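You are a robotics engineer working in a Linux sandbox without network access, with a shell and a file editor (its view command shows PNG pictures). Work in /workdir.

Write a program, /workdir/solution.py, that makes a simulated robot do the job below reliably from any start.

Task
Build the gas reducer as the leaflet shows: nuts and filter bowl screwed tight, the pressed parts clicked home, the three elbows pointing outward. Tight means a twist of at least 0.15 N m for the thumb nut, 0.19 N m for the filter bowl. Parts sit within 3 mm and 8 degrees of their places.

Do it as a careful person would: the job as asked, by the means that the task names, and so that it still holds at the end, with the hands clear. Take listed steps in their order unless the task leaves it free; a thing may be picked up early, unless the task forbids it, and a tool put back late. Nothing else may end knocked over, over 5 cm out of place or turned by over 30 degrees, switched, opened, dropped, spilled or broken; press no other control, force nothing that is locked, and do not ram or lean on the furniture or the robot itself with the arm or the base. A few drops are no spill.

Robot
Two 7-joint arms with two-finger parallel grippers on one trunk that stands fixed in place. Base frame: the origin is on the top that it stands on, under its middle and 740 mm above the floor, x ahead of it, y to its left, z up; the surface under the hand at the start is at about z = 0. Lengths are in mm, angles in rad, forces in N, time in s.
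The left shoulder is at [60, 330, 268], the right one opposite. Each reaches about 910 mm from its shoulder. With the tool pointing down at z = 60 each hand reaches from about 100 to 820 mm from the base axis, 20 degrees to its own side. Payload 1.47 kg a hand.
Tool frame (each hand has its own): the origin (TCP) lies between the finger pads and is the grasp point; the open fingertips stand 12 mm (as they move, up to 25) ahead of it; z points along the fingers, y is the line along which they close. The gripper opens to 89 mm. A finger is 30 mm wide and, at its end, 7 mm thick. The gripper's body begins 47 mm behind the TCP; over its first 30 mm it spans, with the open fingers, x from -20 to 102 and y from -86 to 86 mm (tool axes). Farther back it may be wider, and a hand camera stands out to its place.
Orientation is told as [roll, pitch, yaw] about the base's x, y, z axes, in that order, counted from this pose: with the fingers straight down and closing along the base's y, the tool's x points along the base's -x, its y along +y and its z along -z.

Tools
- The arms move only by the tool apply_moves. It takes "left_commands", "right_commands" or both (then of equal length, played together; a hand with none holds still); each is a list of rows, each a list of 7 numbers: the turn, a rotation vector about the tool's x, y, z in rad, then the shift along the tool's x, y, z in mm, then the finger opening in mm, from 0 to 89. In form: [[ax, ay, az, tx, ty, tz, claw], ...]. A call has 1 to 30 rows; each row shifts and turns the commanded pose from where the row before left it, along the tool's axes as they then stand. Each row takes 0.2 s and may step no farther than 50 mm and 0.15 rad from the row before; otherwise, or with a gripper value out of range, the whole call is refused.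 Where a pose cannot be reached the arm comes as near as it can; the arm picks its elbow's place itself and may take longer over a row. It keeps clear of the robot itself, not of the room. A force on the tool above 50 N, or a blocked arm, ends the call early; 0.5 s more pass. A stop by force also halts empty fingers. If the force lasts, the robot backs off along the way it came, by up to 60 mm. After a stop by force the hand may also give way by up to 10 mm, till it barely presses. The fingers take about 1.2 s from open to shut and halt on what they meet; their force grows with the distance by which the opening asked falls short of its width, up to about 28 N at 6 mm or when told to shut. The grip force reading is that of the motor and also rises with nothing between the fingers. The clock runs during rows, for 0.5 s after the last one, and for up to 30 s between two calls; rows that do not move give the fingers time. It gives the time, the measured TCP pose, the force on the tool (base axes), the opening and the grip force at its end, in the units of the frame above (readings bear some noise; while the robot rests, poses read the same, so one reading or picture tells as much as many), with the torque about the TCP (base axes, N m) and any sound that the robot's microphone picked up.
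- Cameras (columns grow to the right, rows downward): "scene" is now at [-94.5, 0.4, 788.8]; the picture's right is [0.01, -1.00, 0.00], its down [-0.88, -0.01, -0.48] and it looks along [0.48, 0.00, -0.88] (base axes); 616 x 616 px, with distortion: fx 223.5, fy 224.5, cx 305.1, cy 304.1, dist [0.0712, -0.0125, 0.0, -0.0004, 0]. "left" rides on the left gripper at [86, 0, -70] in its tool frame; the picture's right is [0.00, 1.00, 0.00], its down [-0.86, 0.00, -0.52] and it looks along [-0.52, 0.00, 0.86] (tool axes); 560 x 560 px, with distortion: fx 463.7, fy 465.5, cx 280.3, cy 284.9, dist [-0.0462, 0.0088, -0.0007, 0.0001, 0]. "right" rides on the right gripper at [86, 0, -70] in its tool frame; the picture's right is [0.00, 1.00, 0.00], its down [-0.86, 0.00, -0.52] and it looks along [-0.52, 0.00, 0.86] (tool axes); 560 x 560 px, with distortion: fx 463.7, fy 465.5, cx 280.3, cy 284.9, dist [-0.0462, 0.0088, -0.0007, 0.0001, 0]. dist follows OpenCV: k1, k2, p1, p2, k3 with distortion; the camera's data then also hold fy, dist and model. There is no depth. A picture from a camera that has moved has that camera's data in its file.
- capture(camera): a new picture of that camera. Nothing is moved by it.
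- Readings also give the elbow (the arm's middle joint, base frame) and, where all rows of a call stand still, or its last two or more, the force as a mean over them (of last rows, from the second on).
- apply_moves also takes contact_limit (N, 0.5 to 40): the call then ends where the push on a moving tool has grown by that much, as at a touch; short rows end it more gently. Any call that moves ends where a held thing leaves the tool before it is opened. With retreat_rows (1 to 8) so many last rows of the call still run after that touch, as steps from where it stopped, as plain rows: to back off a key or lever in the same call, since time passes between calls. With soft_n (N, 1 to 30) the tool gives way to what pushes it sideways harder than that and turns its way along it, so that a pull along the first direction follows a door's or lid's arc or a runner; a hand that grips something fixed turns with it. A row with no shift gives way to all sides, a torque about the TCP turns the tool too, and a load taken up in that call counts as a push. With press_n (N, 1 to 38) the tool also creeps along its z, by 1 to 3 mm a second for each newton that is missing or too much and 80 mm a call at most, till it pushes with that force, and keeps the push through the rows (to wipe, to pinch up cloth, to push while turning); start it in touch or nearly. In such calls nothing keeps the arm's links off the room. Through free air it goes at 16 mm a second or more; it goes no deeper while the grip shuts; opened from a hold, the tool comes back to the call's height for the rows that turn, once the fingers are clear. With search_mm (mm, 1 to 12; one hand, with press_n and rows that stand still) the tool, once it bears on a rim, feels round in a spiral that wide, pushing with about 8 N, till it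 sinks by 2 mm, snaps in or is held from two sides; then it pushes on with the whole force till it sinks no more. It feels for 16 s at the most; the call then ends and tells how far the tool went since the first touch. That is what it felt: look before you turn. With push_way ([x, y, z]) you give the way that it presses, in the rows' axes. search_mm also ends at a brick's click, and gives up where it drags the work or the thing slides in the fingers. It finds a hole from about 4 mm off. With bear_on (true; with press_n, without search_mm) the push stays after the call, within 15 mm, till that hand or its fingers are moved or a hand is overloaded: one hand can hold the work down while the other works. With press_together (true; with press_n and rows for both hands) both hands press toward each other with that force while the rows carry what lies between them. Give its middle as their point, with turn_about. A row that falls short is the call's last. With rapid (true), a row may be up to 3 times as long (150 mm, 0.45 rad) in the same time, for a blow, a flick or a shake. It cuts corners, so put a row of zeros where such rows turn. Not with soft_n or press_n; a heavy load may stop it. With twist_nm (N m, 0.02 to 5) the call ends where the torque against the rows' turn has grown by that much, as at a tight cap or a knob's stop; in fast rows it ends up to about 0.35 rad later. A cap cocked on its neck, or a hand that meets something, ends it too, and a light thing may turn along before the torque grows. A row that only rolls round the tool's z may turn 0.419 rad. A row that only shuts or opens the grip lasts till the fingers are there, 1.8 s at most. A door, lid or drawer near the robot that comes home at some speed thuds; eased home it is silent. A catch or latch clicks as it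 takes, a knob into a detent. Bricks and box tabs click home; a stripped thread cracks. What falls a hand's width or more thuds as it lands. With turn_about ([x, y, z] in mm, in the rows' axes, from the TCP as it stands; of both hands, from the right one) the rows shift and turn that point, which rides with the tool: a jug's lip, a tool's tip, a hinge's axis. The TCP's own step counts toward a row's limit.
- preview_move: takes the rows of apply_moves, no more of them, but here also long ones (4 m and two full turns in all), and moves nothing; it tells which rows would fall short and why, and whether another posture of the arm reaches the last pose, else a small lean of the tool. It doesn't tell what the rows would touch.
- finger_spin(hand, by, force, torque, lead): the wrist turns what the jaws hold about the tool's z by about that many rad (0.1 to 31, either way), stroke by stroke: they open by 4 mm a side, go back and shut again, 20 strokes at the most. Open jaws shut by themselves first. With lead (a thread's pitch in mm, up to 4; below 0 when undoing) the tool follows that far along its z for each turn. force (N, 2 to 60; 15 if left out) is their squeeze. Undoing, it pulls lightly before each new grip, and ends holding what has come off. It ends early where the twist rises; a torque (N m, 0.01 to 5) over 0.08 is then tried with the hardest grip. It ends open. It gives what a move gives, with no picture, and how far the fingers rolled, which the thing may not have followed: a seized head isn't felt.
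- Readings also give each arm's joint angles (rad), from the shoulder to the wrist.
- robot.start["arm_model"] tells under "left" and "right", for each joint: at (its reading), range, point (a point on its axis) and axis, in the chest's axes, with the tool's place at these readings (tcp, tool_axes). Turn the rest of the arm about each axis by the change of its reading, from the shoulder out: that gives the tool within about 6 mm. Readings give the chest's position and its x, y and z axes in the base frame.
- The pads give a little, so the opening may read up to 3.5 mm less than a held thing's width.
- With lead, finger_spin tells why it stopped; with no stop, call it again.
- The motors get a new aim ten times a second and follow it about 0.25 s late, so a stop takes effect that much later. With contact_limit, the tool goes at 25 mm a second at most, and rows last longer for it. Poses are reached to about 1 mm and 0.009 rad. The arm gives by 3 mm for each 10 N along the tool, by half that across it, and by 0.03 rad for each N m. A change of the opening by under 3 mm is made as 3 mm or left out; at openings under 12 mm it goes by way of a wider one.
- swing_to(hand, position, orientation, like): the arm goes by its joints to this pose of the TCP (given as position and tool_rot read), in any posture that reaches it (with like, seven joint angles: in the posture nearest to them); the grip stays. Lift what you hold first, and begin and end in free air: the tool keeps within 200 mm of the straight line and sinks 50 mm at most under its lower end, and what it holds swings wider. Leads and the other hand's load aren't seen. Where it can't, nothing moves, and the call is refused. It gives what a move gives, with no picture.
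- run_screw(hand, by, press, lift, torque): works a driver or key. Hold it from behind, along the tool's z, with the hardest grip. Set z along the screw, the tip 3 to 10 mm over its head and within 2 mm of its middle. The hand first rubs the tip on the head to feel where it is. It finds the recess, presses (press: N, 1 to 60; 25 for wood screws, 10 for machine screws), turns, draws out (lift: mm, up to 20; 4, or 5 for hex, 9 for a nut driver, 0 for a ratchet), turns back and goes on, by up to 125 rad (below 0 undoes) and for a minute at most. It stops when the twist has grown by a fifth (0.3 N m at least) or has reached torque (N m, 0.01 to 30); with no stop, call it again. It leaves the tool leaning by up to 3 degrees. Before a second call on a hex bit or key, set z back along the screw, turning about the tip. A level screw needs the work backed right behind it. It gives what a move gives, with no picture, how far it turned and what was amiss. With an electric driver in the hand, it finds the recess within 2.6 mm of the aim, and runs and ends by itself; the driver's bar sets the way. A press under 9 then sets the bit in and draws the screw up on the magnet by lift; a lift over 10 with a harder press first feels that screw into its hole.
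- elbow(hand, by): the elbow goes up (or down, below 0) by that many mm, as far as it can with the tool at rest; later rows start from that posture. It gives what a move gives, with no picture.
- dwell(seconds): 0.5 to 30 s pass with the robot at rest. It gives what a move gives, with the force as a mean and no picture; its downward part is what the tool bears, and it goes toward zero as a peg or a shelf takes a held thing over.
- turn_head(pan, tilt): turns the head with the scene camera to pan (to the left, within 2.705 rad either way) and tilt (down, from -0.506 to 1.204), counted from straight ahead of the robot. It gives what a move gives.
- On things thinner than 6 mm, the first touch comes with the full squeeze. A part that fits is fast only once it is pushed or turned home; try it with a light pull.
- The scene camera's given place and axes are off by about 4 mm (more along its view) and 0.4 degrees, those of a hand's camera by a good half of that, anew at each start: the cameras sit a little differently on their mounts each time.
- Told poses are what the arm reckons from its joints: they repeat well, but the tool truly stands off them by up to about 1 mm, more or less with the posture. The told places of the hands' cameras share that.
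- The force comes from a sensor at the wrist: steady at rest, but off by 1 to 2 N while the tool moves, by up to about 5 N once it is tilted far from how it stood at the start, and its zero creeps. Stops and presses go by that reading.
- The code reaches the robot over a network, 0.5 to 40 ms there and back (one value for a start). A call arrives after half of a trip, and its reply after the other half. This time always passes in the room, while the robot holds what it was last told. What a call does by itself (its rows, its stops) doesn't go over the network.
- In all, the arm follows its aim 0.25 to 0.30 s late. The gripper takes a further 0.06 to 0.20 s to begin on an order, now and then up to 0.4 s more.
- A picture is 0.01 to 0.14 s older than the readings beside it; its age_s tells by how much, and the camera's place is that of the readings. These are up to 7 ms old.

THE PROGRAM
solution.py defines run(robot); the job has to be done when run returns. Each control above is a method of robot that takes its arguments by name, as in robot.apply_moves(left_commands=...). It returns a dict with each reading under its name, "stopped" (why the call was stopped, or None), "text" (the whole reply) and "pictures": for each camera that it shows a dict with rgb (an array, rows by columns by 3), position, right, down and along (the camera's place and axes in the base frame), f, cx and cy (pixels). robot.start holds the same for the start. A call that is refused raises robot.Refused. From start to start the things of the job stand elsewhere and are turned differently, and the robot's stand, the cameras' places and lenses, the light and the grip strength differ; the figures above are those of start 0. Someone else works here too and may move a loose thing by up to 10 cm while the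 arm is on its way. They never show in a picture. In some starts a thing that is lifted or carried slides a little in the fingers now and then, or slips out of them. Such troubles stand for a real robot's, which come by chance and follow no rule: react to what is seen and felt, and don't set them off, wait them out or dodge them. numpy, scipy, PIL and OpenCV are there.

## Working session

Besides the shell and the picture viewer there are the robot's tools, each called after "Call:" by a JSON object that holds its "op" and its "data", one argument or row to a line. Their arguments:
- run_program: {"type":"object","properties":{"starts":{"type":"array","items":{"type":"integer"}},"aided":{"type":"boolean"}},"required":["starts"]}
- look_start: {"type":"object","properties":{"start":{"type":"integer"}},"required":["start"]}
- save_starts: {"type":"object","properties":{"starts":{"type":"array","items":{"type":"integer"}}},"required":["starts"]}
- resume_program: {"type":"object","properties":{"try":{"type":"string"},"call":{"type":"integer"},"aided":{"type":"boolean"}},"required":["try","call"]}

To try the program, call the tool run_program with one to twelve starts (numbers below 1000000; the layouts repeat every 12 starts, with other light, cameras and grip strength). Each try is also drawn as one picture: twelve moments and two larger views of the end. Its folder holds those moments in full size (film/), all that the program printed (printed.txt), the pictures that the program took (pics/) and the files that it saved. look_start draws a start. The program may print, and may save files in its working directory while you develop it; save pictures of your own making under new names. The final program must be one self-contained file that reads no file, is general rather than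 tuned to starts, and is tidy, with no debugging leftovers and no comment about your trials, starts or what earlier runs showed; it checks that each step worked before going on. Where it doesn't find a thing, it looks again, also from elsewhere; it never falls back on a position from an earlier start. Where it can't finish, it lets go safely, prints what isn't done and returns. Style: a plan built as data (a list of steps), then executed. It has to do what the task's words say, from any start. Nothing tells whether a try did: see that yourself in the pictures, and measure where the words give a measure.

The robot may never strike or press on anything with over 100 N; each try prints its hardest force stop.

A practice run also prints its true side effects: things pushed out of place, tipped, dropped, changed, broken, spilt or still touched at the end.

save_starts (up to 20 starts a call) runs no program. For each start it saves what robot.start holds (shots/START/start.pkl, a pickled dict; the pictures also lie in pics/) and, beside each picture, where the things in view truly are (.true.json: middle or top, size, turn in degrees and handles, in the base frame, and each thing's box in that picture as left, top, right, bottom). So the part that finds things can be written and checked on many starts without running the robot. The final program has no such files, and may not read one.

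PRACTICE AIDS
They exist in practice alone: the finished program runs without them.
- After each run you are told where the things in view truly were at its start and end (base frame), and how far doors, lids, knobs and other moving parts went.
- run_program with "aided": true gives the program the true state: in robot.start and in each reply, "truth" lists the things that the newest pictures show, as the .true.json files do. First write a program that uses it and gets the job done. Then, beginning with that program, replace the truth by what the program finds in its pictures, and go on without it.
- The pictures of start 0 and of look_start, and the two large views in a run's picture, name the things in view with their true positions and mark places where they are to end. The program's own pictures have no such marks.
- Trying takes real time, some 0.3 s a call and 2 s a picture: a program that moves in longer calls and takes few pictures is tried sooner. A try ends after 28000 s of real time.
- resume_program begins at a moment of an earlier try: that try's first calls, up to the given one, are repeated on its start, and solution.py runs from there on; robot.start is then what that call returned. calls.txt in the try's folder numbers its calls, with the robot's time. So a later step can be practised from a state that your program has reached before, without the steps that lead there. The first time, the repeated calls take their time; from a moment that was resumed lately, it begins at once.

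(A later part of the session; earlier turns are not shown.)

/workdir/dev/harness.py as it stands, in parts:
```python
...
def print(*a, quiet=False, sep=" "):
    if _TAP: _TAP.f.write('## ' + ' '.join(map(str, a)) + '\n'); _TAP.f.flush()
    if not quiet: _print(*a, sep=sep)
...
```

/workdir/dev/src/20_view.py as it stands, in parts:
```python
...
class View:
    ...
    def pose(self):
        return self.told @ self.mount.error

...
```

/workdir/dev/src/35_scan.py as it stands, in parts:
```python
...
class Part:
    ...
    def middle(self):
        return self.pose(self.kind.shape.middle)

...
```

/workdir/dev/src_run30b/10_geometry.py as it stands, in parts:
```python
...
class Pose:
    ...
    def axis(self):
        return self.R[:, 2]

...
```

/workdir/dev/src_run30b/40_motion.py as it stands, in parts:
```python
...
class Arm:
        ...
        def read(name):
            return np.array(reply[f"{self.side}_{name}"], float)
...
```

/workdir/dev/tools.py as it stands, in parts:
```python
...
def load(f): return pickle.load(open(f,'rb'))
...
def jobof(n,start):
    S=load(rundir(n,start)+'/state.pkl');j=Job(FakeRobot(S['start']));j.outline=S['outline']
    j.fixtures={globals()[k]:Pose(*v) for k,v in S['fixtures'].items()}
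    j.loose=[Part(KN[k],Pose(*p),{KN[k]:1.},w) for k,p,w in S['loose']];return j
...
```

```bash
cd /workdir && ls -d */ | head -30; ls tries 2>/dev/null | tail -25; cat dev/src/40_motion.py
```

```text
__pycache__/
dev/
pics/
runs/
shots/
start0/
# ---------------------------------------------------------------- the hand and what it must not meet

TRAVEL_HEIGHT = 62.0  # over the tallest loose part, wherever it may have been put


class Trouble(Exception):
    """A step did not go as meant; it may be tried again."""


def tip_reach(opening):
    """How far the fingertips stand ahead of the TCP."""
    return float(np.sqrt(55.0 ** 2 - (opening / 2 - 9) ** 2) - 30.0)


@lru_cache(maxsize=64)
def hand_balls(opening):
    """Balls (x, y, z, radius) in the tool frame that outline the hand."""
    tip, half = tip_reach(opening), opening / 2
    balls = []
    for side in (-1, 1):
        balls += [(x, side * (half + 3.3), tip - back, 3.4)
                  for x in np.linspace(-11.8, 11.8, 7) for back in (3.2, 7, 12, 19, 27, 36)]
        balls += [(x, side * (half + 9.8), tip - back, 3.3) for x in (-7, 0, 7) for back in (12, 17, 23, 30, 37)]
        balls += [(x, side * (half + 11), tip - 47, 7) for x in (-9, 0, 9)]
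        balls += [(0, side * (half + out), tip - back, 9) for out, back in ((24, 61), (40, 71), (32, 86))]
    balls += [(0, y, z, r) for z, r, wide in ((-70, 24, 29), (-95, 31, 22), (-125, 38, 10)) for y in (-wide, 0, wide)]
    balls += [(-44, y, z, 15) for y in (-7, 7) for z in (-92, -110)]
    balls += [(95, 0, -85, 20), (72, 0, -102, 12), (52, 0, -115, 12)]
    balls += [(0, 0, -160, 46), (0, 0, -200, 51), (0, 0, -242, 54)]
    return np.array(balls, float)


def placed(balls, *poses):
    return np.vstack([np.c_[pose(balls[:, :3]), balls[:, 3]] for pose in poses])


def clearance(balls, things, enough=20.0):
    """The least gap between the balls and any of the (shape, pose) pairs, counted up to enough."""
    gap = enough
    for shape, pose in things:
        local = (balls[:, :3] - pose.p) @ pose.R
        near = (np.abs(local - shape.middle) - shape.half).max(1) < balls[:, 3] + gap
        if near.any():
            distances, _ = shape.tree.query(local[near], distance_upper_bound=balls[near, 3].max() + gap)
            gap = min(gap, float((distances - balls[near, 3]).min()))
    return gap


def lowest(balls):
    return float((balls[:, 2] - balls[:, 3]).min())


# ---------------------------------------------------------------- arms

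def straight(a, b, step=45.0, angle=0.14):
    """Poses from a (left out) to b, each within one row of the one before."""
    about = rotvec(a.R.T @ b.R)
    count = int(max(1, np.ceil(norm(b.p - a.p) / step), np.ceil(norm(about) / angle)))
    return [Pose(a.p + (b.p - a.p) * t, a.R @ turn(about * t)) for t in np.arange(1, count + 1) / count]


def through(poses, **limits):
    return [pose for a, b in zip(poses, poses[1:]) for pose in straight(a, b, **limits)]


class Chain:
    """The arm's kinematics. Like the arm itself, it follows a path with the least joint motion."""

    def __init__(self, model, chest):
        self.zero = np.array(model["at"], float)
        self.range = np.array(model["range"], float)
        self.points = chest(model["point"])
        self.axes = unit(np.array(model["axis"], float) @ chest.R.T)
        self.tool = chest @ Pose(model["tcp"], np.array(model["tool_axes"]).T)
        self.foot = self.points[0] * (1, 1, 0)
        self.neighbour = SHOULDER_ZONE, Pose(self.foot * (1, -1, 0))

    def forward(self, q):
        R, t = np.eye(3), np.zeros(3)
        points, axes = np.empty((7, 3)), np.empty((7, 3))
        for i in range(7):
            points[i], axes[i] = R @ self.points[i] + t, R @ self.axes[i]
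            R = R @ turn(self.axes[i] * (q[i] - self.zero[i]))
            t = points[i] - R @ self.points[i]
        return Pose(t, R) @ self.tool, points, axes

    def solve(self, q, goal, tidy=0):
        """Joints near q that reach the goal; for the first tidy rounds the elbow is also drawn upright."""
        for i in range(tidy + 12):
            tool, points, axes = self.forward(q)
            error = np.r_[(goal.p - tool.p) / 1000, cv2.Rodrigues(goal.R @ tool.R.T)[0].ravel()]
            if i >= tidy and norm(error) < 3e-4:
                return q
            J = np.r_[np.cross(axes, tool.p - points).T / 1000, axes.T]
            wish = -0.3 * q * (0, 0, 1, 0, 0, 0, 0) * (i < tidy)
            step = wish + J.T @ np.linalg.solve(J @ J.T + 1e-5 * np.eye(6), error - J @ wish)
            q = q + step * min(1.0, 0.5 / max(norm(step), 1e-9))
        return None

    def slack(self, q):
        """How far the joints are from their limits, the arm from stretched, and the wrist from over the shoulder."""
        wrist = self.forward(q)[1][5] - self.foot
        return min(*(q - self.range[:, 0]), *(self.range[:, 1] - q), q[3] - 0.45, (norm(wrist[:2]) - 100) / 300)

    @staticmethod
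    def sprawl(q):
        """How far the elbow lies over to one side, from 0 for upright to 1 for level."""
        return abs(np.sin(q[1]) * np.sin(q[2]))

    def follow(self, q, poses):
        """The joints along a path, or None where it runs into a limit."""
        track, least = [], min(0.04, self.slack(q) - 0.005)
        for pose in poses:
            before, q = q, self.solve(q, pose)
            if q is None or np.abs(q - before).max() > 0.7 or self.slack(q) < least:
                return None
            track.append(q)
        return track

    def keeps_clear(self, track, things):
        balls = []
        for q in track:
            elbow, wrist, flange = self.forward(q)[1][[3, 5, 6]]
            balls += [(*point, 72) for point in np.linspace(elbow, wrist, 5)] + [(*flange, 55)]
        return lowest(np.array(balls)) > 15 and clearance(np.array(balls), things, 6) > 5

    def upright(self, pose):
        """The joints that give the pose with the elbow up, if any do."""
        q = vec(heading(pose((0, 0, -190)) - self.foot), 0.2, 0, 2.0, 0, 1.0, self.polar(pose)[5] - np.pi)
        q[[0, 6]] *= self.axes[0, 2], -self.axes[0, 2]
        return self.solve(q, pose, tidy=8)

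    def reaches(self, pose, things):
        out = pose((0, 0, -190)) - self.foot
        if not 150 < norm(out[:2]) < 730 or clearance(placed(hand_balls(50), pose), [self.neighbour], 3) < 2:
            return False
        q = self.upright(pose)
        return q is not None and self.slack(q) > 0.06 and self.keeps_clear([q], things)

    def polar(self, pose):
        """Radius, bearing and height about the arm's foot; then the tool's lean and roll from that bearing."""
        out = pose.p - self.foot
        bearing = heading(out)
        R = turn(-EZ * bearing) @ pose.R
        lean = swing(-EZ, R[:, 2])
        roll = Pose(R=lean.T @ R).yaw % (2 * np.pi)
        return vec(norm(out[:2]), bearing, out[2], *rotvec(lean)[:2], roll)

    def from_polar(self, values):
        radius, bearing, height, lean_x, lean_y, roll = values
        B = turn(EZ * bearing)
        return Pose(self.foot + B @ vec(radius, 0, height), B @ turn((lean_x, lean_y, 0)) @ attitude(roll))

    def crowding(self, poses):
        """By how much the hand comes nearer to the other arm or to the head's pole than the robot likes."""
        palms = np.array([pose((15, 0, -90))[:2] for pose in poses])
        posts = ((self.foot[:2] * (1, -1), 215), (np.zeros(2), 150))
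        return np.array([max(0.0, room - np.linalg.norm(palms - post, axis=1).min()) for post, room in posts])

    def arcs(self, start, goal, laps):
        """Ways round the arm's foot from start to goal, the low and short ones first."""
        a, b = self.polar(start), self.polar(goal)
        b[5] += 2 * np.pi * laps
        courses = [[a, b]]
        for rise in (0, 50, 110, 200):
            over_a, over_b = a.copy(), b.copy()
            over_a[2] = over_b[2] = max(a[2], b[2]) + rise
            ring = [np.r_[340, over_a[1:]], np.r_[340, over_b[1:]]]
            courses += [[a, over_a, over_b, b], [a, *ring, b], [a, over_a, *ring, over_b, b]]
        for stations in courses:
            poses = [start]
            for u, v in zip(stations, stations[1:]):
                d = v - u
                length = norm((d[0], d[1] * max(u[0], v[0]), d[2]))
                count = int(np.ceil(max(length / 44, norm((d[3], d[4], d[5] + d[1])) / 0.125) - 0.01))
                poses += [self.from_polar(u + d * (i + 1) / count) for i in range(count)]
            yield through(poses) or [goal]


class Arm:
    def __init__(self, robot, side):
        self.robot, self.side = robot, side
        start = robot.start
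        chest = Pose(start["chest position"], np.array(start["chest axes"]).T)
        self.chain = Chain(start["arm_model"][side], chest)
        self.sign = float(np.sign(self.chain.foot[1]))
        self.mount = Mount()
        self.load = None  # the part in the fingers, with its pose in the tool frame
        self.clicks = 0
        self.trail = []  # the last way travelled
        self.note(start)
        self.unloaded = self.force  # the force reading before the last touch
        self.claw = min(89.0, self.width)

    def note(self, reply):
        def read(name):
            return np.array(reply[f"{self.side}_{name}"], float)
        self.pose = Pose(read("position"), Rotation.from_euler("xyz", read("tool_rot")).as_matrix() @ DOWN)
        self.q, self.force, self.width = read("joint angles"), read("wrist_force"), float(read("grip_width"))
        self.aim = self.pose  # the commanded pose, from which rows count
        self.clicks += any(sound in reply["text"].partition("heard:")[2].partition("\n")[0] for sound in ("snap", "click"))
        if "left the tool" in (reply.get("stopped") or ""):
            self.load = None
        return reply

    def rows(self, poses):
        steps = [a.inv @ b for a, b in zip([self.aim] + poses, poses)]
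        return [[*map(float, rotvec(step.R)), *map(float, step.p), float(self.claw)] for step in steps]

    def send(self, rows, **options):
        for i in range(0, len(rows), 30):
            aim, batch = self.aim, rows[i:i + 30]
            for row in batch:
                aim = aim @ Pose(row[3:6], turn(row[:3]))
            reply = self.note(self.robot.apply_moves(**{f"{self.side}_commands": batch}, **options))
            if reply["stopped"] or "out of reach" in reply["text"]:
                break
            if np.any([row[:6] for row in batch[-2:]]):
                self.aim = aim
        return reply

    def still(self, count):
        return [[0.0] * 6 + [float(self.claw)]] * count

    def line(self, goal, step=45.0, rest=0, **options):
        return self.send(self.rows(straight(self.aim, goal, step)) + self.still(rest), **options)

    def rise(self, by, rest=0):
        return self.line(self.aim.raised(by), step=15, rest=rest)

    def feel(self, goal):
        """Creeps toward the goal and tells whether a touch stopped it."""
        self.unloaded = self.force
        return bool(self.line(goal, step=1.2, contact_limit=3)["stopped"])

    def push(self, force):
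        """Presses down. The arm gives outward under load, so the push is aimed a little toward its foot."""
        way = unit(0.3 * unit((self.chain.foot - self.pose.p) * (1, 1, 0)) - EZ)
        return self.send(self.still(8), press_n=force, push_way=(way @ self.pose.R).tolist())

    def relax(self):
        """Gives way till the tool bears no more than it did before the touch."""
        for _ in range(6):
            if norm(self.force - self.unloaded) > 1.6:
                self.line(self.aim.shifted((self.force - self.unloaded) * (0.2, 0.2, 0.36)), rest=3)

    def grip(self, opening):
        self.claw = float(np.clip(opening, 0, 89))
        return self.send(self.still(3))

    def look(self):
        picture = self.robot.capture(camera=self.side)["pictures"][self.side]
        return View(picture, self.mount, self.pose, self.width)

    def links(self, with_hand=True):
        """The arm as a row of (shape, pose) pairs."""
        joints = np.vstack([self.chain.forward(self.q)[1][[1, 2, 3, 5, 6]], self.pose((0, 0, -60))])
        joints = joints if with_hand else joints[:3]
        points = np.r_[joints, spread(joints[:-1], joints[1:], 60)[0]]
        return [(ARM_FOOT, Pose(self.chain.foot))] + [(ARM_LINK, Pose(point)) for point in points]

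    def outline(self):
        balls = np.vstack([hand_balls(opening) for opening in {round(self.width), round(max(self.width, self.claw))}])
        return np.r_[balls, placed(self.load.kind.shape.balls, self.load.pose)] if self.load else balls

    def permits(self, *legs):
        """Asks the robot whether it would keep clear of itself on these legs of a path."""
        legs = [leg for leg in legs if leg]
        stride = sum(map(len, legs)) // (30 - len(legs)) + 1
        poses = [pose for leg in legs for pose in leg[::-stride][::-1]]
        try:
            reply = self.robot.preview_move(**{f"{self.side}_commands": self.rows(poses)})
        except self.robot.Refused:
            return False
        return "fall short" not in reply["text"]

    def routes(self, goal, things, then=(), start=None, outline=None):
        """Clear ways to the goal, each with its straight sequel through the poses in then and the last joints."""
        pose, q = start or (self.aim, self.q)
        outline = self.outline() if outline is None else outline
        ends, things = placed(outline, pose, goal), [*things, self.chain.neighbour]
        room, height = clearance(ends, things, 16) - 1.5, min(lowest(ends) - 2, TRAVEL_HEIGHT)
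        onward, crowding = through([goal, *then]), self.chain.crowding([pose, goal]) + 4
        roll = self.chain.polar(goal)[5] - self.chain.polar(pose)[5]
        for laps in (0, -np.sign(roll)):
            for path in self.chain.arcs(pose, goal, laps):
                if (self.chain.crowding(path) > crowding).any():
                    continue
                swept = placed(outline, *through([pose] + path, step=14))
                if lowest(swept) < height or clearance(swept, things, room + 0.1) < room:
                    continue
                track = self.chain.follow(q, path + onward)
                if track and self.chain.keeps_clear(track[::-2], things):
                    yield path, onward, track[-1]
                elif laps:
                    break

    def route(self, goal, things, then=(), tries=12):
        ways = itertools.islice(self.routes(goal, things, then), tries)
        return next((path for path, onward, _ in ways if self.permits(path, onward)), None)

    def travel(self, path, rest=2):
        self.trail = [self.aim] + path
        reply = self.send(self.rows(path) + self.still(rest))
        if reply["stopped"]:
            raise Trouble(f"the {self.side} arm was stopped: {reply['stopped']}")
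        if norm(self.pose.p - path[-1].p) > 12 or norm(rotvec(self.pose.R.T @ path[-1].R)) > 0.08:
            raise Trouble(f"the {self.side} arm fell short")

    def way_back(self, things):
        """The end of the last way travelled, backward, as far as it is clear."""
        if not self.trail:
            return []
        here = int(np.argmin([norm(pose.p - self.aim.p) + 200 * norm(pose.R - self.aim.R) for pose in self.trail]))
        lift, outline = max(0.0, self.aim.p[2] - self.trail[here].p[2]), self.outline()
        path, self.trail = through([self.aim] + [pose.raised(lift) for pose in self.trail[here::-1][:10]]), []
        return list(itertools.takewhile(lambda pose: clearance(placed(outline, pose), things) > 10
                                        and lowest(placed(outline, pose)) > TRAVEL_HEIGHT - 10, path))

    @property
    def drift(self):
        """How far the shoulder's joints have strayed from the posture with the elbow up."""
        like = self.chain.upright(self.pose)
        return 0.0 if like is None else np.abs(like - self.q)[:3].max()

    def tidy_elbow(self):
        like = self.chain.upright(self.pose)
        if self.drift < 0.8 or self.chain.slack(like) < 0.05:
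            return
        angles = Rotation.from_matrix(self.pose.R @ DOWN).as_euler("xyz")
        try:
            self.note(self.robot.swing_to(hand=self.side, position=self.pose.p.tolist(),
                                          orientation=angles.tolist(), like=like.tolist()))
        except self.robot.Refused:
            pass
```

```bash
cd /workdir && cat dev/tools.py; cat dev/sec.sh; cat dev/slips.py
```

```text
import glob,pickle,sys,os,json,time
for _f in sorted(glob.glob('/workdir/dev/src/*.py')): exec(compile(open(_f).read(),_f,'exec'))
np.set_printoptions(precision=2,suppress=True,linewidth=170)
def load(f): return pickle.load(open(f,'rb'))
def campose(d):
    U,_,V=np.linalg.svd(np.array([d['right'],d['down'],d['along']]).T); return Pose(d['position'],U@V)
def Kof(d): return np.array([[d['f'],0,d['cx']],[0,d['fy'],d['cy']],[0,0,1]])
def proj(d,P,corr=None):
    C=campose(d) if corr is None else campose(d)@corr
    X=C.inv(np.reshape(P,(-1,3)));x,y=X[:,0]/X[:,2],X[:,1]/X[:,2];k1,k2,p1,p2,k3=d['dist'];r=x*x+y*y;g=1+r*(k1+r*(k2+r*k3))
    return np.c_[d['f']*(x*g+2*p1*x*y+p2*(r+2*x*x))+d['cx'],d['fy']*(y*g+p1*(r+2*y*y)+2*p2*x*y)+d['cy']]
def ortho(d,o,ex,ey,xr,yr,s=6,step=10,corr=None,gamma=1,label=''):
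    xs=np.arange(xr[0],xr[1],1/s);ys=np.arange(yr[1],yr[0],-1/s);X,Y=np.meshgrid(xs,ys)
    uv=proj(d,o+X[...,None]*ex+Y[...,None]*ey,corr).reshape(*X.shape,2).astype(np.float32)
    im=cv2.remap(np.ascontiguousarray(d['rgb'][...,::-1]),uv[...,0],uv[...,1],cv2.INTER_CUBIC)
    im=(255*(im/255.)**gamma).astype(np.uint8);ov=im.copy()
    for x in np.arange(np.ceil(xr[0]/step)*step,xr[1],step): c=int(round((x-xr[0])*s));cv2.line(ov,(c,0),(c,9999),(255,255,0),1)
    for y in np.arange(np.ceil(yr[0]/step)*step,yr[1],step): c=int(round((yr[1]-y)*s));cv2.line(ov,(0,c),(9999,c),(255,255,0),1)
    im=cv2.addWeighted(im,.7,ov,.3,0)
    for x in np.arange(np.ceil(xr[0]/step)*step,xr[1],step): cv2.putText(im,'%g'%x,(int((x-xr[0])*s)+1,im.shape[0]-3),0,.38,(0,0,255),1)
    for y in np.arange(np.ceil(yr[0]/step)*step,yr[1],step): cv2.putText(im,'%g'%y,(1,int((yr[1]-y)*s)-1),0,.38,(0,0,255),1)
    cv2.putText(im,label,(40,14),0,.5,(0,255,255),1)
    return im
def mont(ims,c=3,o='/tmp/a.png',s=1):
    h=max(i.shape[0] for i in ims);w=max(i.shape[1] for i in ims);c=min(c,len(ims));r=-(-len(ims)//c)
    W=np.zeros((h*r,w*c,3),np.uint8)
    for k,i in enumerate(ims): W[k//c*h:k//c*h+i.shape[0],k%c*w:k%c*w+i.shape[1]]=i
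    if s!=1: W=cv2.resize(W,None,fx=s,fy=s,interpolation=cv2.INTER_AREA)
    cv2.imwrite(o,W)
def toolpose(st,h): return Pose(st[h+'_position'],Rotation.from_euler('xyz',st[h+'_tool_rot']).as_matrix()@DOWN)
def rundir(n,start=None):
    return sorted(glob.glob(f'/workdir/runs/{int(n):03d}_start{"*" if start is None else start}'))[0]
class Run:
    def __init__(s,n,start=None):
        s.dir=rundir(n,start); s.shots=load(s.dir+'/shots.pkl')
        s.files=sorted((f for f in glob.glob(s.dir+'/pics/*.png') if not os.path.basename(f).startswith('000_')),key=lambda f:int(os.path.basename(f).split('_')[0]))
        s.files=s.files[len(s.files)-len(s.shots):]
        s.mounts={h:Mount() for h in('left','right','scene')}
        for sh in s.shots:
            if 'mount' in sh: s.mounts[sh['cam']].error=Pose(*sh['mount']);s.mounts[sh['cam']].zoom=sh.get('zoom',1)
    def pic(s,i):
        d=json.load(open(s.files[i][:-3]+'json'));d['rgb']=cv2.imread(s.files[i])[...,::-1];return d
    def view(s,i):
        sh=s.shots[i];v=View(s.pic(i),s.mounts[sh['cam']],Pose(*sh['tool']) if 'tool' in sh else None,sh.get('opening'));v.index=i;v.truth=sh['truth'];return v
    def show(s,idx,c=4,sc=.7,o='/tmp/a.png',crop=None,z=1):
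        ims=[]
        for i in idx:
            im=cv2.imread(s.files[i])
            if s.shots[i]['cam']!='scene': im=im[::-1,::-1]
            if crop: im=im[crop[1]:crop[3],crop[0]:crop[2]]
            im=cv2.resize(np.ascontiguousarray(im),None,fx=sc,fy=sc,interpolation=cv2.INTER_AREA if sc<1 else cv2.INTER_CUBIC)
            cv2.putText(im,f"{i} {s.shots[i].get('by','')}",(3,14),0,.5,(0,255,255),1);ims.append(im)
        mont(ims,c,o)
def overlay(v,things,z=2,centre=None,half=None,others=(),label='',raw=False):
    im=v.rgb[...,::-1]
    o=np.zeros(2)
    if centre is not None:
        c=v.project(np.array([centre]))[0];o=np.round(c-half);im=cv2.warpAffine(im,np.array([[1,0,-o[0]],[0,1,-o[1]]]),(2*half,2*half))
    im=cv2.resize(np.ascontiguousarray(im),None,fx=z,fy=z,interpolation=cv2.INTER_CUBIC)
    im=(255*(im/255.)**.8).astype(np.uint8)
    for k,(sh,po) in enumerate([] if raw else things):
        i=v.contour(sh,po,[t for j,t in enumerate(things) if j!=k]+list(others))
        for u in ((v.project(po(sh.points[i]))-o+.5)*z-.5).round().astype(int):
            if 0<=u[0]<im.shape[1] and 0<=u[1]<im.shape[0]: im[u[1]:u[1]+1+(z>1),u[0]:u[0]+1+(z>1)]=[(0,255,0),(255,0,255),(255,255,0)][k%3]
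    if v.tool: im=np.ascontiguousarray(im[::-1,::-1])
    cv2.putText(im,label,(3,14),0,.45,(0,0,0),3);cv2.putText(im,label,(3,14),0,.45,(0,255,255),1)
    return im
def vortho(r,i,*a,**k):
    m=r.mounts[r.shots[i]['cam']];d=r.pic(i);return ortho(d,*a,corr=m.error,**k)
def fitparams(make,par,groups,free,reaches=(4,3,2,2),prior=.02):
    """groups: list of (views,pose,others). Fits the named shape parameters."""
    global spread
    par=dict(par);sp=spread
    for reach in reaches:
        log=[]
        def rec(a,b,s):
            p,o,l=sp(a,b,s);log.append((o,((p-a[o])*(b-a)[o]).sum(1)/((b-a)[o]**2).sum(1),l));return p,o,l
        spread=rec;sh=make(**par)
        D=[]
        for k in free:
            it=iter(log)
            def rep(a,b,s):
                o,t,l=next(it);return a[o]+(b-a)[o]*t[:,None],o,l
            spread=rep;D.append((make(**{**par,k:par[k]+.01}).points-sh.points)/.01)
        spread=sp;Js=[];rs=[];ws=[]
        for views,pose,others in groups:
            for v in views:
                i=v.contour(sh,pose,others);m=v.match(sh,pose,i,reach);r=m.misses(pose,Pose());P=m.points;J=[]
                for d in D: m.points=P+d[i]*.01;J.append((m.misses(pose,Pose())-r)/.01)
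                Js.append(np.array(J).T);rs.append(r);ws.append(m.trust*m.lengths)
        J=np.vstack(Js);r=np.concatenate(rs);w0=np.concatenate(ws);left=r
        for _ in range(4):
            w=w0/(1+(left/(.35*reach))**2)**2;st=-np.linalg.solve((J.T*w)@J+np.eye(len(free))*prior*100,(J.T*w)@r);left=r+J@st
        for k,s in zip(free,st): par[k]=round(par[k]+float(s),2)
    return par
def cal0(r):
    B,M=load('/workdir/dev/cal0z.pkl')
    for h in M: r.mounts[h].error=Pose(*M[h][:2])
    return r
KN={k.name:k for k in list(globals().values()) if isinstance(k,Kind)};KN['reducer cover']=COVER
def truths(r):
    T=[]
    for sh in r.shots:
        for t in sh['truth'] or []:
            if not any(t['name']==u['name'] and norm(np.subtract(t['centre'],u['centre']))<5 for u in T): T.append(t)
    return T
class FakeRobot:
    class Refused(Exception): pass
    def __init__(s,start): s.start=start
def jobof(n,start):
    S=load(rundir(n,start)+'/state.pkl');j=Job(FakeRobot(S['start']));j.outline=S['outline']
    j.fixtures={globals()[k]:Pose(*v) for k,v in S['fixtures'].items()}
    j.loose=[Part(KN[k],Pose(*p),{KN[k]:1.},w) for k,p,w in S['loose']];return j
def near(r,xy,lo=0,hi=9999,n=4,name=None):
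    c=[]
    for i,sh in enumerate(r.shots):
        if 'tool' in sh and lo<=i<=hi:
            T=Pose(*sh['tool']); d=np.subtract(xy,T(LENS_PLACE))
            if angle_between(d,T.R@LENS_WAY)<0.4: c.append((round(norm(d)),i))
    return sorted(c)[:n]
def after(run,st,text,k=0):
    import re
    L=open(rundir(run,st)+'/log.txt').read().split(text)[k+1]
    return int(re.search(r'-> #(\d+)',L).group(1))
#!/bin/bash
# sec.sh run start name
awk -v k="$3" '/^## =====/{on=index($0,k)>0} on' /workdir/runs/$(printf %03d $1)_start$2/log.txt
import glob,re,sys,numpy as np
n=0;runs=0
for d in sorted(glob.glob('/workdir/runs/0*')):
    k=int(d.split('/')[-1][:3])
    if k<int(sys.argv[1]): continue
    try: L=open(d+'/log.txt').read().split('\n')
    except: continue
    if sum('## =====' in l for l in L)<8: continue
    runs+=1;body=None;out=[]
    for i,l in enumerate(L):
        if l.startswith('## calibrate'): body=np.array(re.search(r'\[(.*?)\]',l).group(1).split(),float)
        if l.startswith('## ====='): name=l[9:]
        if 'left the tool' in l and not l.startswith('##'):
            p=np.array(eval(re.search(r'-> (\[.*?\])',l).group(1)))-body
            out.append(f'{name}{p.round().astype(int).tolist()}'.replace(' ',''));n+=1
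    if out: print(d.split('/')[-1],*out)
print(n,'slips in',runs,'runs')
```

```bash
cd /workdir && export OMP_NUM_THREADS=1 && (timeout 560 python3 dev/dry.py 30:48 30:57 30:54 > /tmp/d1.txt 2>&1 & timeout 560 python3 dev/dry.py 30:55 30:51 30:56 > /tmp/d2.txt 2>&1; wait); cut -c1-260 /tmp/d1.txt /tmp/d2.txt
```

```text
30:48 valve pin OK 6s no move 0 | move right yaw -3.4 tilt -0.3 open 25.7 to [165. 146.   0.] yaw -2.88 | move right yaw -2.88 tilt 0.0 open 25.7 to [344.  18.  31.] yaw -1.57
30:48 thumb nut OK 4s no move 0 | move right yaw -3.93 tilt -0.6 open 34.1 to [165. -99.   0.] yaw -3.4 | move left yaw -4.19 tilt 0.0 open 34.1 to [383. -38.  72.] yaw -4.18 | attend left open 29 price 0.0 room 4.3
30:48 filter bowl OK 14s no move 0 | move right yaw -0.24 tilt 0.0 open 51.5 to [165. 136.  19.] yaw -1.57 | move left yaw -4.71 tilt -0.6 open 51.5 to [344.  88.  37.] yaw -4.71 | attend left open 46 price 0.0 room 11.1
30:48 water elbow OK 9s no move 0 | move right yaw -1.16 tilt 0.0 open 46.9 to [153. 126.   9.] yaw -3.06 | move right yaw -1.49 tilt 0.8 open 53.3 to [367. -79.  36.] yaw -3.14 | attend right open 0 price 0.0 room 19.2
inlet bung: no grip was found for the inlet bung
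inlet bung: no grip was found for the inlet bung
30:57 inlet bung OK 427s no move 0 | no move 0 | no move 0 | DRAG | no move 0 | no move 0 | no move 0 | DRAG | no move 0 | no move 0 | no move 0 | DRAG | no move 0 | no move 0 | no move 0 | DRAG | no move 0 | no move 0 | no move 0 | DRAG | no move 0 | no move 
30:57 temperature sensor OK 9s no move 0 | move right yaw -1.92 tilt 0.0 open 29.6 to [ 445. -228.    9.] yaw -1.57 | move left yaw 1.57 tilt 0.95 open 29.6 to [417.  82.  36.] yaw -4.45 | attend left open 0 price 0.0 room 16.9
30:57 thumb nut OK 5s no move 0 | move left yaw 0.52 tilt 0.3 open 34.1 to [480. 420.   0.] yaw -4.19 | move left yaw -2.62 tilt 0.0 open 34.1 to [307. 139.  72.] yaw -2.62 | attend left open 29 price 0.0 room 4.3
30:57 filter bowl OK 13s no move 0 | move right yaw -0.6 tilt 0.0 open 51.5 to [ 463. -263.   19.] yaw -3.93 | move left yaw -3.93 tilt 0.95 open 51.5 to [346. 187.  37.] yaw -3.41 | attend left open 46 price 0.0 room 7.3
30:57 water elbow OK 7s no move 0 | move right yaw -1.74 tilt 0.0 open 40.9 to [ 448. -226.    9.] yaw -3.84 | move right yaw -2.27 tilt 0.95 open 53.3 to [367.  20.  36.] yaw -3.15 | attend right open 0 price 0.0 room 19.0
30:54 valve lever OK 7s no move 0 | move right yaw -4.35 tilt -0.45 open 24.2 to [ 480. -185.    0.] yaw -4.71 | move right yaw -1.57 tilt 0.0 open 24.2 to [346. -13.  46.] yaw -1.57
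30:54 gas elbow OK 10s no move 3 | move right yaw -3.07 tilt -0.6 open 46.9 to [457. 234.   9.] yaw 0.13 | move left yaw -4.58 tilt 0.95 open 53.3 to [274.  -1.  36.] yaw 1.24 | attend left open 25 price 0.0 room 5.6 | attend left open 0 price 0.0 room 14.1
30:54 water elbow OK 7s no move 0 | move right yaw -2.42 tilt 0.0 open 46.9 to [ 464. -243.    9.] yaw -2.27 | move right yaw -3.84 tilt 0.95 open 53.3 to [368. -80.  36.] yaw -3.14 | attend right open 0 price 0.0 room 19.2
30:55 inlet bung OK 12s no move 0 | move right yaw -2.67 tilt -0.3 open 31.5 to [453. -62.   9.] yaw -2.36 | move right yaw -2.36 tilt 1.08 open 31.5 to [416. 119.  37.] yaw -3.66 | attend right open 0 price 0.0 room 12.0
ring magnet: no grip was found for the ring magnet
ring magnet: the ring magnet cannot be reached from above
ring magnet: the ring magnet cannot be reached from above
ring magnet: the ring magnet cannot be reached from above
ring magnet: the ring magnet cannot be reached from above
ring magnet: the ring magnet cannot be reached from above
30:55 ring magnet FAILED 270s no move 0 | no move 0 | no move 0 | DRAG | no move 0 | no move 0 | no move 0 | DRAG | no move 0 | no move 0 | no move 0 | DRAG | no move 0 | no move 0 | no move 0 | DRAG | no move 0 | no move 0 | no move 0 | DRAG | no move 0 | no 
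30:51 inlet bung OK 12s no move 0 | move right yaw -3.88 tilt 0.0 open 31.5 to [ 488. -254.    9.] yaw -3.93 | move left yaw -3.93 tilt 0.95 open 31.5 to [417. 119.  37.] yaw -2.35 | attend left open 0 price 0.0 room 11.0
valve lever: missing
valve lever: missing
valve lever: missing
valve lever: missing
valve lever: missing
valve lever: missing
30:51 valve lever FAILED 0s 
thumb nut: missing
thumb nut: missing
thumb nut: missing
thumb nut: missing
thumb nut: missing
thumb nut: missing
30:51 thumb nut FAILED 0s 
30:56 thumb nut OK 5s no move 0 | move right yaw -3.93 tilt -0.3 open 34.1 to [410.  -5.   0.] yaw -3.4 | move right yaw -1.57 tilt 0.0 open 34.1 to [306. 161.  71.] yaw -1.57 | attend right open 29 price 0.0 room 4.1
30:56 water elbow OK 8s no move 0 | move right yaw -3.25 tilt 0.0 open 46.9 to [ 492. -196.    9.] yaw -3.06 | move left yaw -4.63 tilt 0.95 open 53.3 to [367. 120.  36.] yaw -3.14 | attend left open 0 price 0.0 room 19.2
```

```bash
cd /workdir && dev/sec.sh 30 57 "inlet bung" | grep '^##' | cut -c1-220 | head -30; echo ------; dev/sec.sh 30 55 "ring magnet" | grep '^##' | cut -c1-220 | head -30; python3 - <<'E'
exec(open('/workdir/dev/tools.py').read())
for s in (57,55):
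    j=jobof(30,s); print(s, {k:(v.p.round(),round(v.yaw,2)) for k,v in zip(('body','a','b'),j.fixtures.values())})
    for p in j.loose: print('  ',p.kind.name,p.middle.round(),p.pose.axis.round(2),p.whole)
E
```

```text
## ===== inlet bung
## seen inlet bung[ 317. -223.]0 water elbow[456. -87.]0 thumb nut[ 361. -109.]1 temperature sensor[389. -49.]-0
## no move 0
## no move 0
## no move 0
## there [-1.46  0.05  0.  ] 0.64 0.89
## seen inlet bung[ 337. -227.]0 gas elbow[ 193. -316.]0?
## move left yaw 1.32 tilt 0.95 open 31.5 to [417. 118.  36.] yaw -2.35 tries 1 price 11.3 effort 0.1 sprawl 0.16 0.09
## there [ 0.52 -0.92  0.  ] 0.75 0.91
## there [-0.4  -0.58  0.  ] 0.76 0.77
## between [ 337.71 -228.63    7.67] up [-1. -0.  0.] off [ 0.55 -0.5  -0.34]
## width 0.1
## hold [ 0.21 -0.11 -0.17] [-0.01  0.02  0.  ] 0.81
## hold [ 0.56 -0.1  -0.61] [-0.06 -0.58 -0.  ] 0.81
## body [344.99  99.13   0.27] -0.0055 0.68 3940
## touch True [-0.    0.04  5.19]
## pushed 5 [-0.02  0.12  4.39] [-0.6 -1.   5.9] 0
## pushed 10 [-0.09  0.11  3.13] [-0.2 -1.8  9.6] 0
## pushed 15 [-0.06 -0.01  2.07] [-0.4 -2.3 15.5] 0
## pushed 20 [-0.19 -0.16 -1.18] [-0.1 -3.1 19.6] 1
## relaxed [-0.22 -0.09 -1.19] [1.1 0.4 2.3]
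## body [345.44  99.03   0.7 ] -0.0043 0.69 4819
## measure 1 [-0.02 -0.71  0.7 ] [2.46 3.58] yaw -134.2 0.78 367
------
## ===== ring magnet
## seen filter bowl[217. 234.]-0 ring magnet[152. 301.]1?
## no move 0
## no move 0
## no move 0
## ring magnet: the ring magnet cannot be reached from above
## ===== ring magnet
## seen filter bowl[217. 234.]-0? ring magnet[152. 301.]1
## no move 0
## move right yaw -3.4 tilt -0.45 open 28.7 to [165. 106.   0.] yaw -2.36 tries 1 price 18.2 effort 5.2 sprawl 0.51 0.53
## there [-0.08  0.11  0.  ] 0.85 0.74
## there [-0.95  0.18  0.  ] 0.73 0.64
## between [152.04 300.65   5.27] up [-0.  0.  1.] off [-0.12  0.01  0.18]
## width -0.3
## hold [0.13 0.1  0.33] [ 0.02 -0.37  0.  ] 0.69
## hold [-0.76 -0.13  1.33] [-0.03 -1.18  0.  ] 0.78
## seen ring magnet[164. 106.]1 filter bowl[217. 234.]-0?
## move right yaw -1.05 tilt 0.0 open 34.7 to [345. 188.  64.] yaw -1.05 tries 1 price 3.3 effort 0.3 sprawl 0.39 0.57
## there [0.24 0.09 0.  ] 0.86 0.86
## there [-0.01 -0.08  0.  ] 0.8 0.86
## between [164.24 106.21   5.14] up [ 0. -0.  1.] off [-0.7  -0.76 -0.29]
## width -0.3
## hold [-0.57  0.09  0.51] [0.   0.01 0.  ] 0.67
## hold [-0.44  0.09  0.27] [-0.13  2.31  0.  ] 0.72
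## body [344.65 100.     0.71] 0.0001 0.69 3181
## touch True [ 0.07  0.23 -0.53]
## relaxed [ 0.07  0.23 -0.53] [0.2 0.  1. ]
## body [344.61  99.91   0.8 ] -0.0002 0.68 3517
## measure 1 [-0.05  0.01 -0.48] [-0.17  0.19] yaw -0.0 0.72 369
57 {'body': (array([345., 100.,   0.]), -0.0), 'a': (array([ 258., -157.,    0.]), -0.06), 'b': (array([519.,  79.,   0.]), 0.01)}
   cover [451. 484.  26.] [0. 0. 1.] True
   diaphragm [184. 465.  11.] [0. 0. 1.] True
   spring seat [192. 259.   7.] [0. 0. 1.] True
   filter element [270. 302.  13.] [0. 0. 1.] True
   valve pin [344. 346.   7.] [0. 0. 1.] True
   gas elbow [ 194. -317.    8.] [ 0.41 -0.91  0.  ] True
   inlet bung [ 318. -224.    9.] [0.27 0.96 0.  ] True
   filter bowl [470.  -1.  19.] [ 0.82 -0.57 -0.  ] True
   water elbow [453. -87.   8.] [ 0.15 -0.99  0.  ] True
   water elbow [326. -22.   8.] [ 0.99 -0.16  0.  ] True
   valve lever [387. 263.   4.] [0. 0. 1.] True
   temperature sensor [387. -47.   9.] [ 0.34  0.94 -0.04] True
   thumb nut [475.  98.   7.] [0. 0. 1.] True
   thumb nut [ 512. -314.    7.] [0. 0. 1.] True
   main spring [147. 108.  15.] [0. 0. 1.] True
   adjuster cap [149.   6.   7.] [0. 0. 1.] True
   ring magnet [211. 157.   5.] [0. 0. 1.] True
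   thumb nut [  29. -133.    7.] [0. 0. 1.] True
   thumb nut [ 361. -108.    7.] [0. 0. 1.] True
55 {'body': (array([345., 100.,   1.]), 0.0), 'a': (array([ 264., -150.,    0.]), -0.0), 'b': (array([520.,  90.,   0.]), 0.04)}
   cover [545. 423.  26.] [0. 0. 1.] True
   main spring [422. 549.  15.] [0. 0. 1.] True
   spring seat [427. 311.   7.] [0. 0. 1.] True
   diaphragm [292. 415.  11.] [0. 0. 1.] True
   valve lever [355. 282.   4.] [0. 0. 1.] True
   valve pin [375. 339.   7.] [0. 0. 1.] True
   thumb nut [481.  32.   7.] [0. 0. 1.] True
   water elbow [ 426. -165.    8.] [ 0.76 -0.65  0.  ] True
   water elbow [ 521. -208.    8.] [ 0.77 -0.63  0.  ] True
   thumb nut [ 387. -109.    7.] [0. 0. 1.] True
   filter bowl [217. 234.  19.] [-0.61 -0.79 -0.  ] True
   filter element [201.  86.  13.] [0. 0. 1.] True
   inlet bung [102.  66.   9.] [-0.89 -0.45  0.  ] True
   ring magnet [151. 300.   5.] [0. 0. 1.] True
   gas elbow [ 155. -119.    8.] [-0.97 -0.23  0.  ] True
   temperature sensor [ 334. -291.    9.] [ 0.83  0.56 -0.04] True
   adjuster cap [ 260. -279.    7.] [0. 0. 1.] True
   thumb nut [ 371. -372.    7.] [0. 0. 1.] True
   thumb nut [ 400. -267.    7.] [0. 0. 1.] True
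```

```bash
cd /workdir && python3 - <<'E'
import json,glob
for s in range(12):
    f=glob.glob(f'shots/{s}/pics/*scene*.true.json')
    if not f: print(s,'none'); continue
    T=json.load(open(f[0]))
    T=T if isinstance(T,list) else T.get('things',T)
    print(s,' '.join(f"{t['name'].split()[-1]}{[round(x) for x in t['centre'][:2]]}".replace(' ','') for t in T))
E
cat dev/src/30_models.py | sed -n 60,160p
```

```text
0 lever[279,156] diaphragm[293,343] spring[122,28] seat[405,202] cover[482,302] element[466,-63] magnet[277,230] nut[482,-165] nut[194,-399] nut[147,-79] nut[363,-329] cap[427,-161] bowl[202,18] elbow[475,-340] elbow[378,-392] elbow[402,-248]
1 pin[366,371] lever[242,648] diaphragm[392,482] spring[348,571] seat[472,268] cover[257,421] element[467,200] magnet[469,312] nut[463,42] nut[478,-144] nut[368,-21] cap[347,-214] bowl[446,382] elbow[153,38] elbow[359,-173] elbow[174,-197]
2 pin[371,149] lever[233,196] diaphragm[113,215] spring[262,451] seat[402,219] cover[286,334] element[210,132] magnet[197,32] nut[127,45] nut[188,-105] nut[469,-87] nut[106,-61] cap[460,181] bowl[520,277] elbow[486,-331] elbow[437,-148]
3 pin[387,286] lever[175,300] diaphragm[220,470] spring[466,154] seat[337,313] cover[358,522] element[368,387] magnet[435,313] nut[363,-229] nut[368,-79] nut[347,-312] nut[372,-130] cap[477,51] bowl[472,421] elbow[147,-139] elbow[439,-77]
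4 pin[431,526] lever[262,381] diaphragm[254,494] spring[195,83] seat[164,558] cover[341,652] magnet[437,438] nut[373,-151] nut[191,-210] nut[370,32] nut[457,120] cap[442,-44] bowl[370,413] elbow[180,-27] elbow[229,168] elbow[165,216]
5 pin[381,525] lever[145,152] diaphragm[225,335] spring[227,487] cover[356,420] element[413,290] magnet[294,280] nut[513,-201] nut[185,72] nut[435,-71] nut[357,-295] cap[145,-164] bowl[475,425] elbow[136,-42] elbow[439,-185] elbow[367,-199]
6 lever[97,220] diaphragm[142,127] spring[386,-187] seat[33,189] cover[328,413] element[357,218] magnet[522,264] nut[428,-229] nut[521,-306] nut[418,-286] nut[134,-1] cap[519,-362] bowl[475,117] elbow[385,-364] elbow[351,-292] sensor[125,-89]
7 pin[376,339] lever[355,282] diaphragm[293,415] spring[424,549] seat[427,310] cover[545,422] element[200,89] magnet[152,301] nut[401,-268] nut[481,32] nut[387,-109] nut[372,-372] cap[260,-280] bowl[218,234] elbow[426,-165] elbow[521,-208]
8 pin[480,212] seat[358,420] cover[418,520] element[463,291] magnet[399,367] nut[63,164] nut[361,-123] nut[375,-78] nut[360,11] cap[408,-155] bowl[556,485] elbow[141,-77] elbow[182,198] elbow[482,-228] sensor[125,154] bung[216,124]
9 pin[344,345] lever[387,261] spring[147,108] seat[191,257] cover[450,483] element[269,301] magnet[211,157] nut[475,98] nut[511,-314] nut[360,-109] nut[28,-134] cap[149,6] bowl[471,-2] elbow[453,-87] elbow[327,-24] elbow[193,-317]
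10 pin[294,261] lever[236,369] diaphragm[137,-4] spring[467,-47] seat[397,267] cover[149,137] element[369,130] magnet[349,244] nut[197,-120] nut[442,-248] nut[420,-313] nut[146,-194] cap[234,-465] bowl[533,179] elbow[206,-400] elbow[356,-537]
11 pin[499,345] lever[263,364] diaphragm[133,195] spring[395,504] seat[489,172] cover[374,364] element[239,25] nut[417,-344] nut[453,117] nut[106,-123] nut[169,-84] cap[155,55] bowl[333,271] elbow[200,-364] elbow[401,-154] elbow[81,-53]


@dataclass
class Pinch:
    """Where the pads may close on a part: round its middle, along way (or any way across a round part)."""
    middle: tuple
    width: float
    depth: float  # how far the pads may reach past the middle
    way: tuple = None
    aside: float = 0.0  # how far from the pads' centre line the part is to sit
    squeeze: float = 8.0  # by how much the opening asked falls short of the width


@dataclass(eq=False)
class Kind:
    """A sort of part. Its frame is that of the assembly: z up, origin in the middle of the underside."""
    name: str
    shape: Shape
    pinches: list
    folds: int = 0  # how often it looks the same in one turn about z; 0 for a round part
    lies: bool = False  # whether it is likelier to lie than to stand
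    reversible: bool = False  # whether either end may be up

    @cached_property
    def makeshifts(self):
        """Further pinches for a part that has fallen into a tight place: end to end, and with the pads' edges."""
        half = self.shape.half[2]
        ends = [] if self.lies else [Pinch((self.pinches[0].middle[0], 0, half), 2 * half, 3, (0, 0, 1))]
        return ends + [replace(pinch, aside=aside) for aside in (6, 11) for pinch in self.pinches[:1] + ends]

    @cached_property
    def rests(self):
        """The turns in which it can lie on a table, one for each steady side."""
        planes = ConvexHull(self.shape.corners).equations
        centre = self.shape.weight_centre
        heights = -planes @ np.r_[centre, 1]
        feet = centre + planes[:, :3] * heights[:, None]
        steady = (np.c_[feet, np.ones(len(feet))] @ planes.T).max(1) < 0.01
        downs = []
        for down in planes[steady, :3][np.argsort(heights[steady])]:
            if self.folds != 1:
                down = turn(EZ * (wrap(heading(down), 2 * np.pi / (self.folds or 1e6)) - heading(down))) @ down
            if all(angle_between(down, other) > 0.5 for other in downs) and not (self.reversible and down[2] > 0.5):
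                downs.append(down)
        return [swing(down, -EZ) if down[2] < 0.9999 else DOWN for down in downs]

    def rest_like(self, R):
        """The one of those turns that has about the same side up as R."""
        if self.folds == 1:
            return min(self.rests, key=lambda rest: norm(rest[2] - R[2]))
        rest = min(self.rests, key=lambda rest: abs(rest[2, 2] - R[2, 2]))
        return rest @ turn(EZ * (heading(rest[2]) - heading(R[2]))) if abs(rest[2, 2]) < 0.99 else rest

    def turned_over(self, pose):
        return pose.turned(pose.R[:, 0] * np.pi, pose(self.shape.middle))

    def usual(self, rest):
        return abs(rest[2, 2]) < 0.3 and abs(rest[2, 0]) < (0.5 if self.folds else 2) if self.lies else rest[2, 2] > 0.99


BUNG = Kind("inlet bung", Shape(stem("yellow"), rod("yellow", 8.75, 9, 24, bevel=1)),
            [Pinch((0, 0, 21), 17.5, 6.5, squeeze=17.5), Pinch((0, 0, 12), 24, 6, (0, 0, 1))], lies=True)
SENSOR = Kind("temperature sensor",
              Shape(stem("brass"), rod("brass", 8.6, 9, 15), rod("green", 7.8, 15, 34.8, bevel=1.2)),
              [Pinch((0, 0, 27), 15.6, 6.5), Pinch((0, 0, 17.4), 34.8, 6, (0, 0, 1))], lies=True)
PIN = Kind("valve pin", Shape(rod("black", 5.3, 0, 1.7), rod("brass", 5.85, 1.7, 14.3, bevel=0.8)),
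           [Pinch((0, 0, 11), 11.7, 3.8), Pinch((0, 0, 11), 11.7, 3.8, aside=4.6)])
LEVER = Kind("valve lever", Shape(brick("orange", -7.8, 35.8, -5.2, 5.2, 0, 7.45),
                                  rod("grey", 2.15, -13.6, 13.6).at(Pose((0, 0, 2.6), ALONG_Y))),
             [Pinch((24, 0, 4.5), 10.2, 3.3, (0, 1, 0)), Pinch((14.05, 0, 4.5), 43.9, 3.3, (1, 0, 0))], folds=1)
DIAPHRAGM = Kind("diaphragm", Shape(lathe("red", [(0, 0), (35.75, 0), (35.75, 2.2), (21.6, 2.2)]),
                                    rod("grey", 21.6, 2.2, 4), rod("grey", 8.35, 4, 22, bevel=1.5)),
                 [Pinch((0, 0, 15), 16.7, 7)])
SPRING = Kind("main spring", Shape(coil("blue", 9.3, 12.1, 29.7)), [Pinch((0, 0, 21), 24.3, 9)], reversible=True)
SPRING_SEAT = Kind("spring seat", Shape(rod("brass", 7.8, 0, 5), rod("brass", 12.4, 5, 14, bevel=1.1)),
                   [Pinch((0, 0, 10), 24.9, 4.5)])
COVER = Kind("cover", Shape(lathe("grey", [(0, 0), (46.8, 0), (46.8, 6.3), (31.7, 6.3), (18.6, 17), (18.6, 43),
                                           (17.6, 44), (0, 44)]), rod("brass", 6.8, 44, 53, bevel=1),
                            *(tube("grey", 3.45, 10.2, 0, 6.3, *stud) for stud in STUDS),
                            *(wedge("grey", -45, -18, 1.3, 6.3, 22).at(flat_pose(0, 0, 0, yaw)) for yaw in yaws(4))),
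             [Pinch((0, 0, 33), 37.4, 12, way) for way in ((1, 1, 0), (1, -1, 0))], folds=4)
NUT = Kind("thumb nut", Shape(lathe("brass", [(3.25, 6), (3.25, 0.9), (4.05, 0), (6.4, 0), (6.4, 3), (10, 3),
                                              (10, 12.25), (9.2, 13.2), (3.25, 13.2), (3.25, 6)])),
           [Pinch((0, 0, 9), 20.1, 4.8)])
CAP = Kind("adjuster cap", Shape(lathe("red", [(0, 9), (7.2, 9), (7.2, 0), (10.3, 0), (10.3, 11.9), (9, 13.2),
                                               (0, 13.2)])), [Pinch((0, 0, 8), 20.7, 5.5)])
ELEMENT = Kind("filter element", Shape(tube("steel", 4.6, 11.8, 0, 1.5), lathe("bronze", [(11.5, 1.5), (11.5, 24.5)]),
                                       tube("steel", 4.6, 11.8, 24.5, 26)),
               [Pinch((0, 0, 18), 23.8, 8)], reversible=True)
MAGNET = Kind("ring magnet", Shape(tube("black", 4.6, 10.4, 0, 10)), [Pinch((0, 0, 6), 20.7, 4.3)], reversible=True)
BOWL = Kind("filter bowl", Shape(lathe("brass", [(0, 46), (15.2, 46), (15.2, 0), (18.75, 0), (18.75, 48.1),
                                                 (16.85, 50), (0, 50)])),
            [Pinch((0, 0, 37), 37.5, 12), Pinch((0, 0, 25), 50, 6, (0, 0, 1))], lies=True)
ELBOW_PINCHES = [Pinch((0, 0, 24), 18.2, 10, (0, 1, 0)), Pinch((10.55, 0, 23.5), 39.3, 7, (1, 0, 0)),
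                 Pinch((0, 0, 16.45), 32.9, 6, (0, 0, 1))]
GAS_ELBOW = Kind("gas elbow", elbow("brass", 5.35), ELBOW_PINCHES, folds=1, lies=True)
WATER_ELBOW = Kind("water elbow", elbow("black", 6.65), ELBOW_PINCHES, folds=1, lies=True)
KINDS = (BUNG, SENSOR, PIN, LEVER, DIAPHRAGM, SPRING, SPRING_SEAT, COVER, NUT, CAP, ELEMENT, MAGNET, BOWL,
         GAS_ELBOW, WATER_ELBOW)
```

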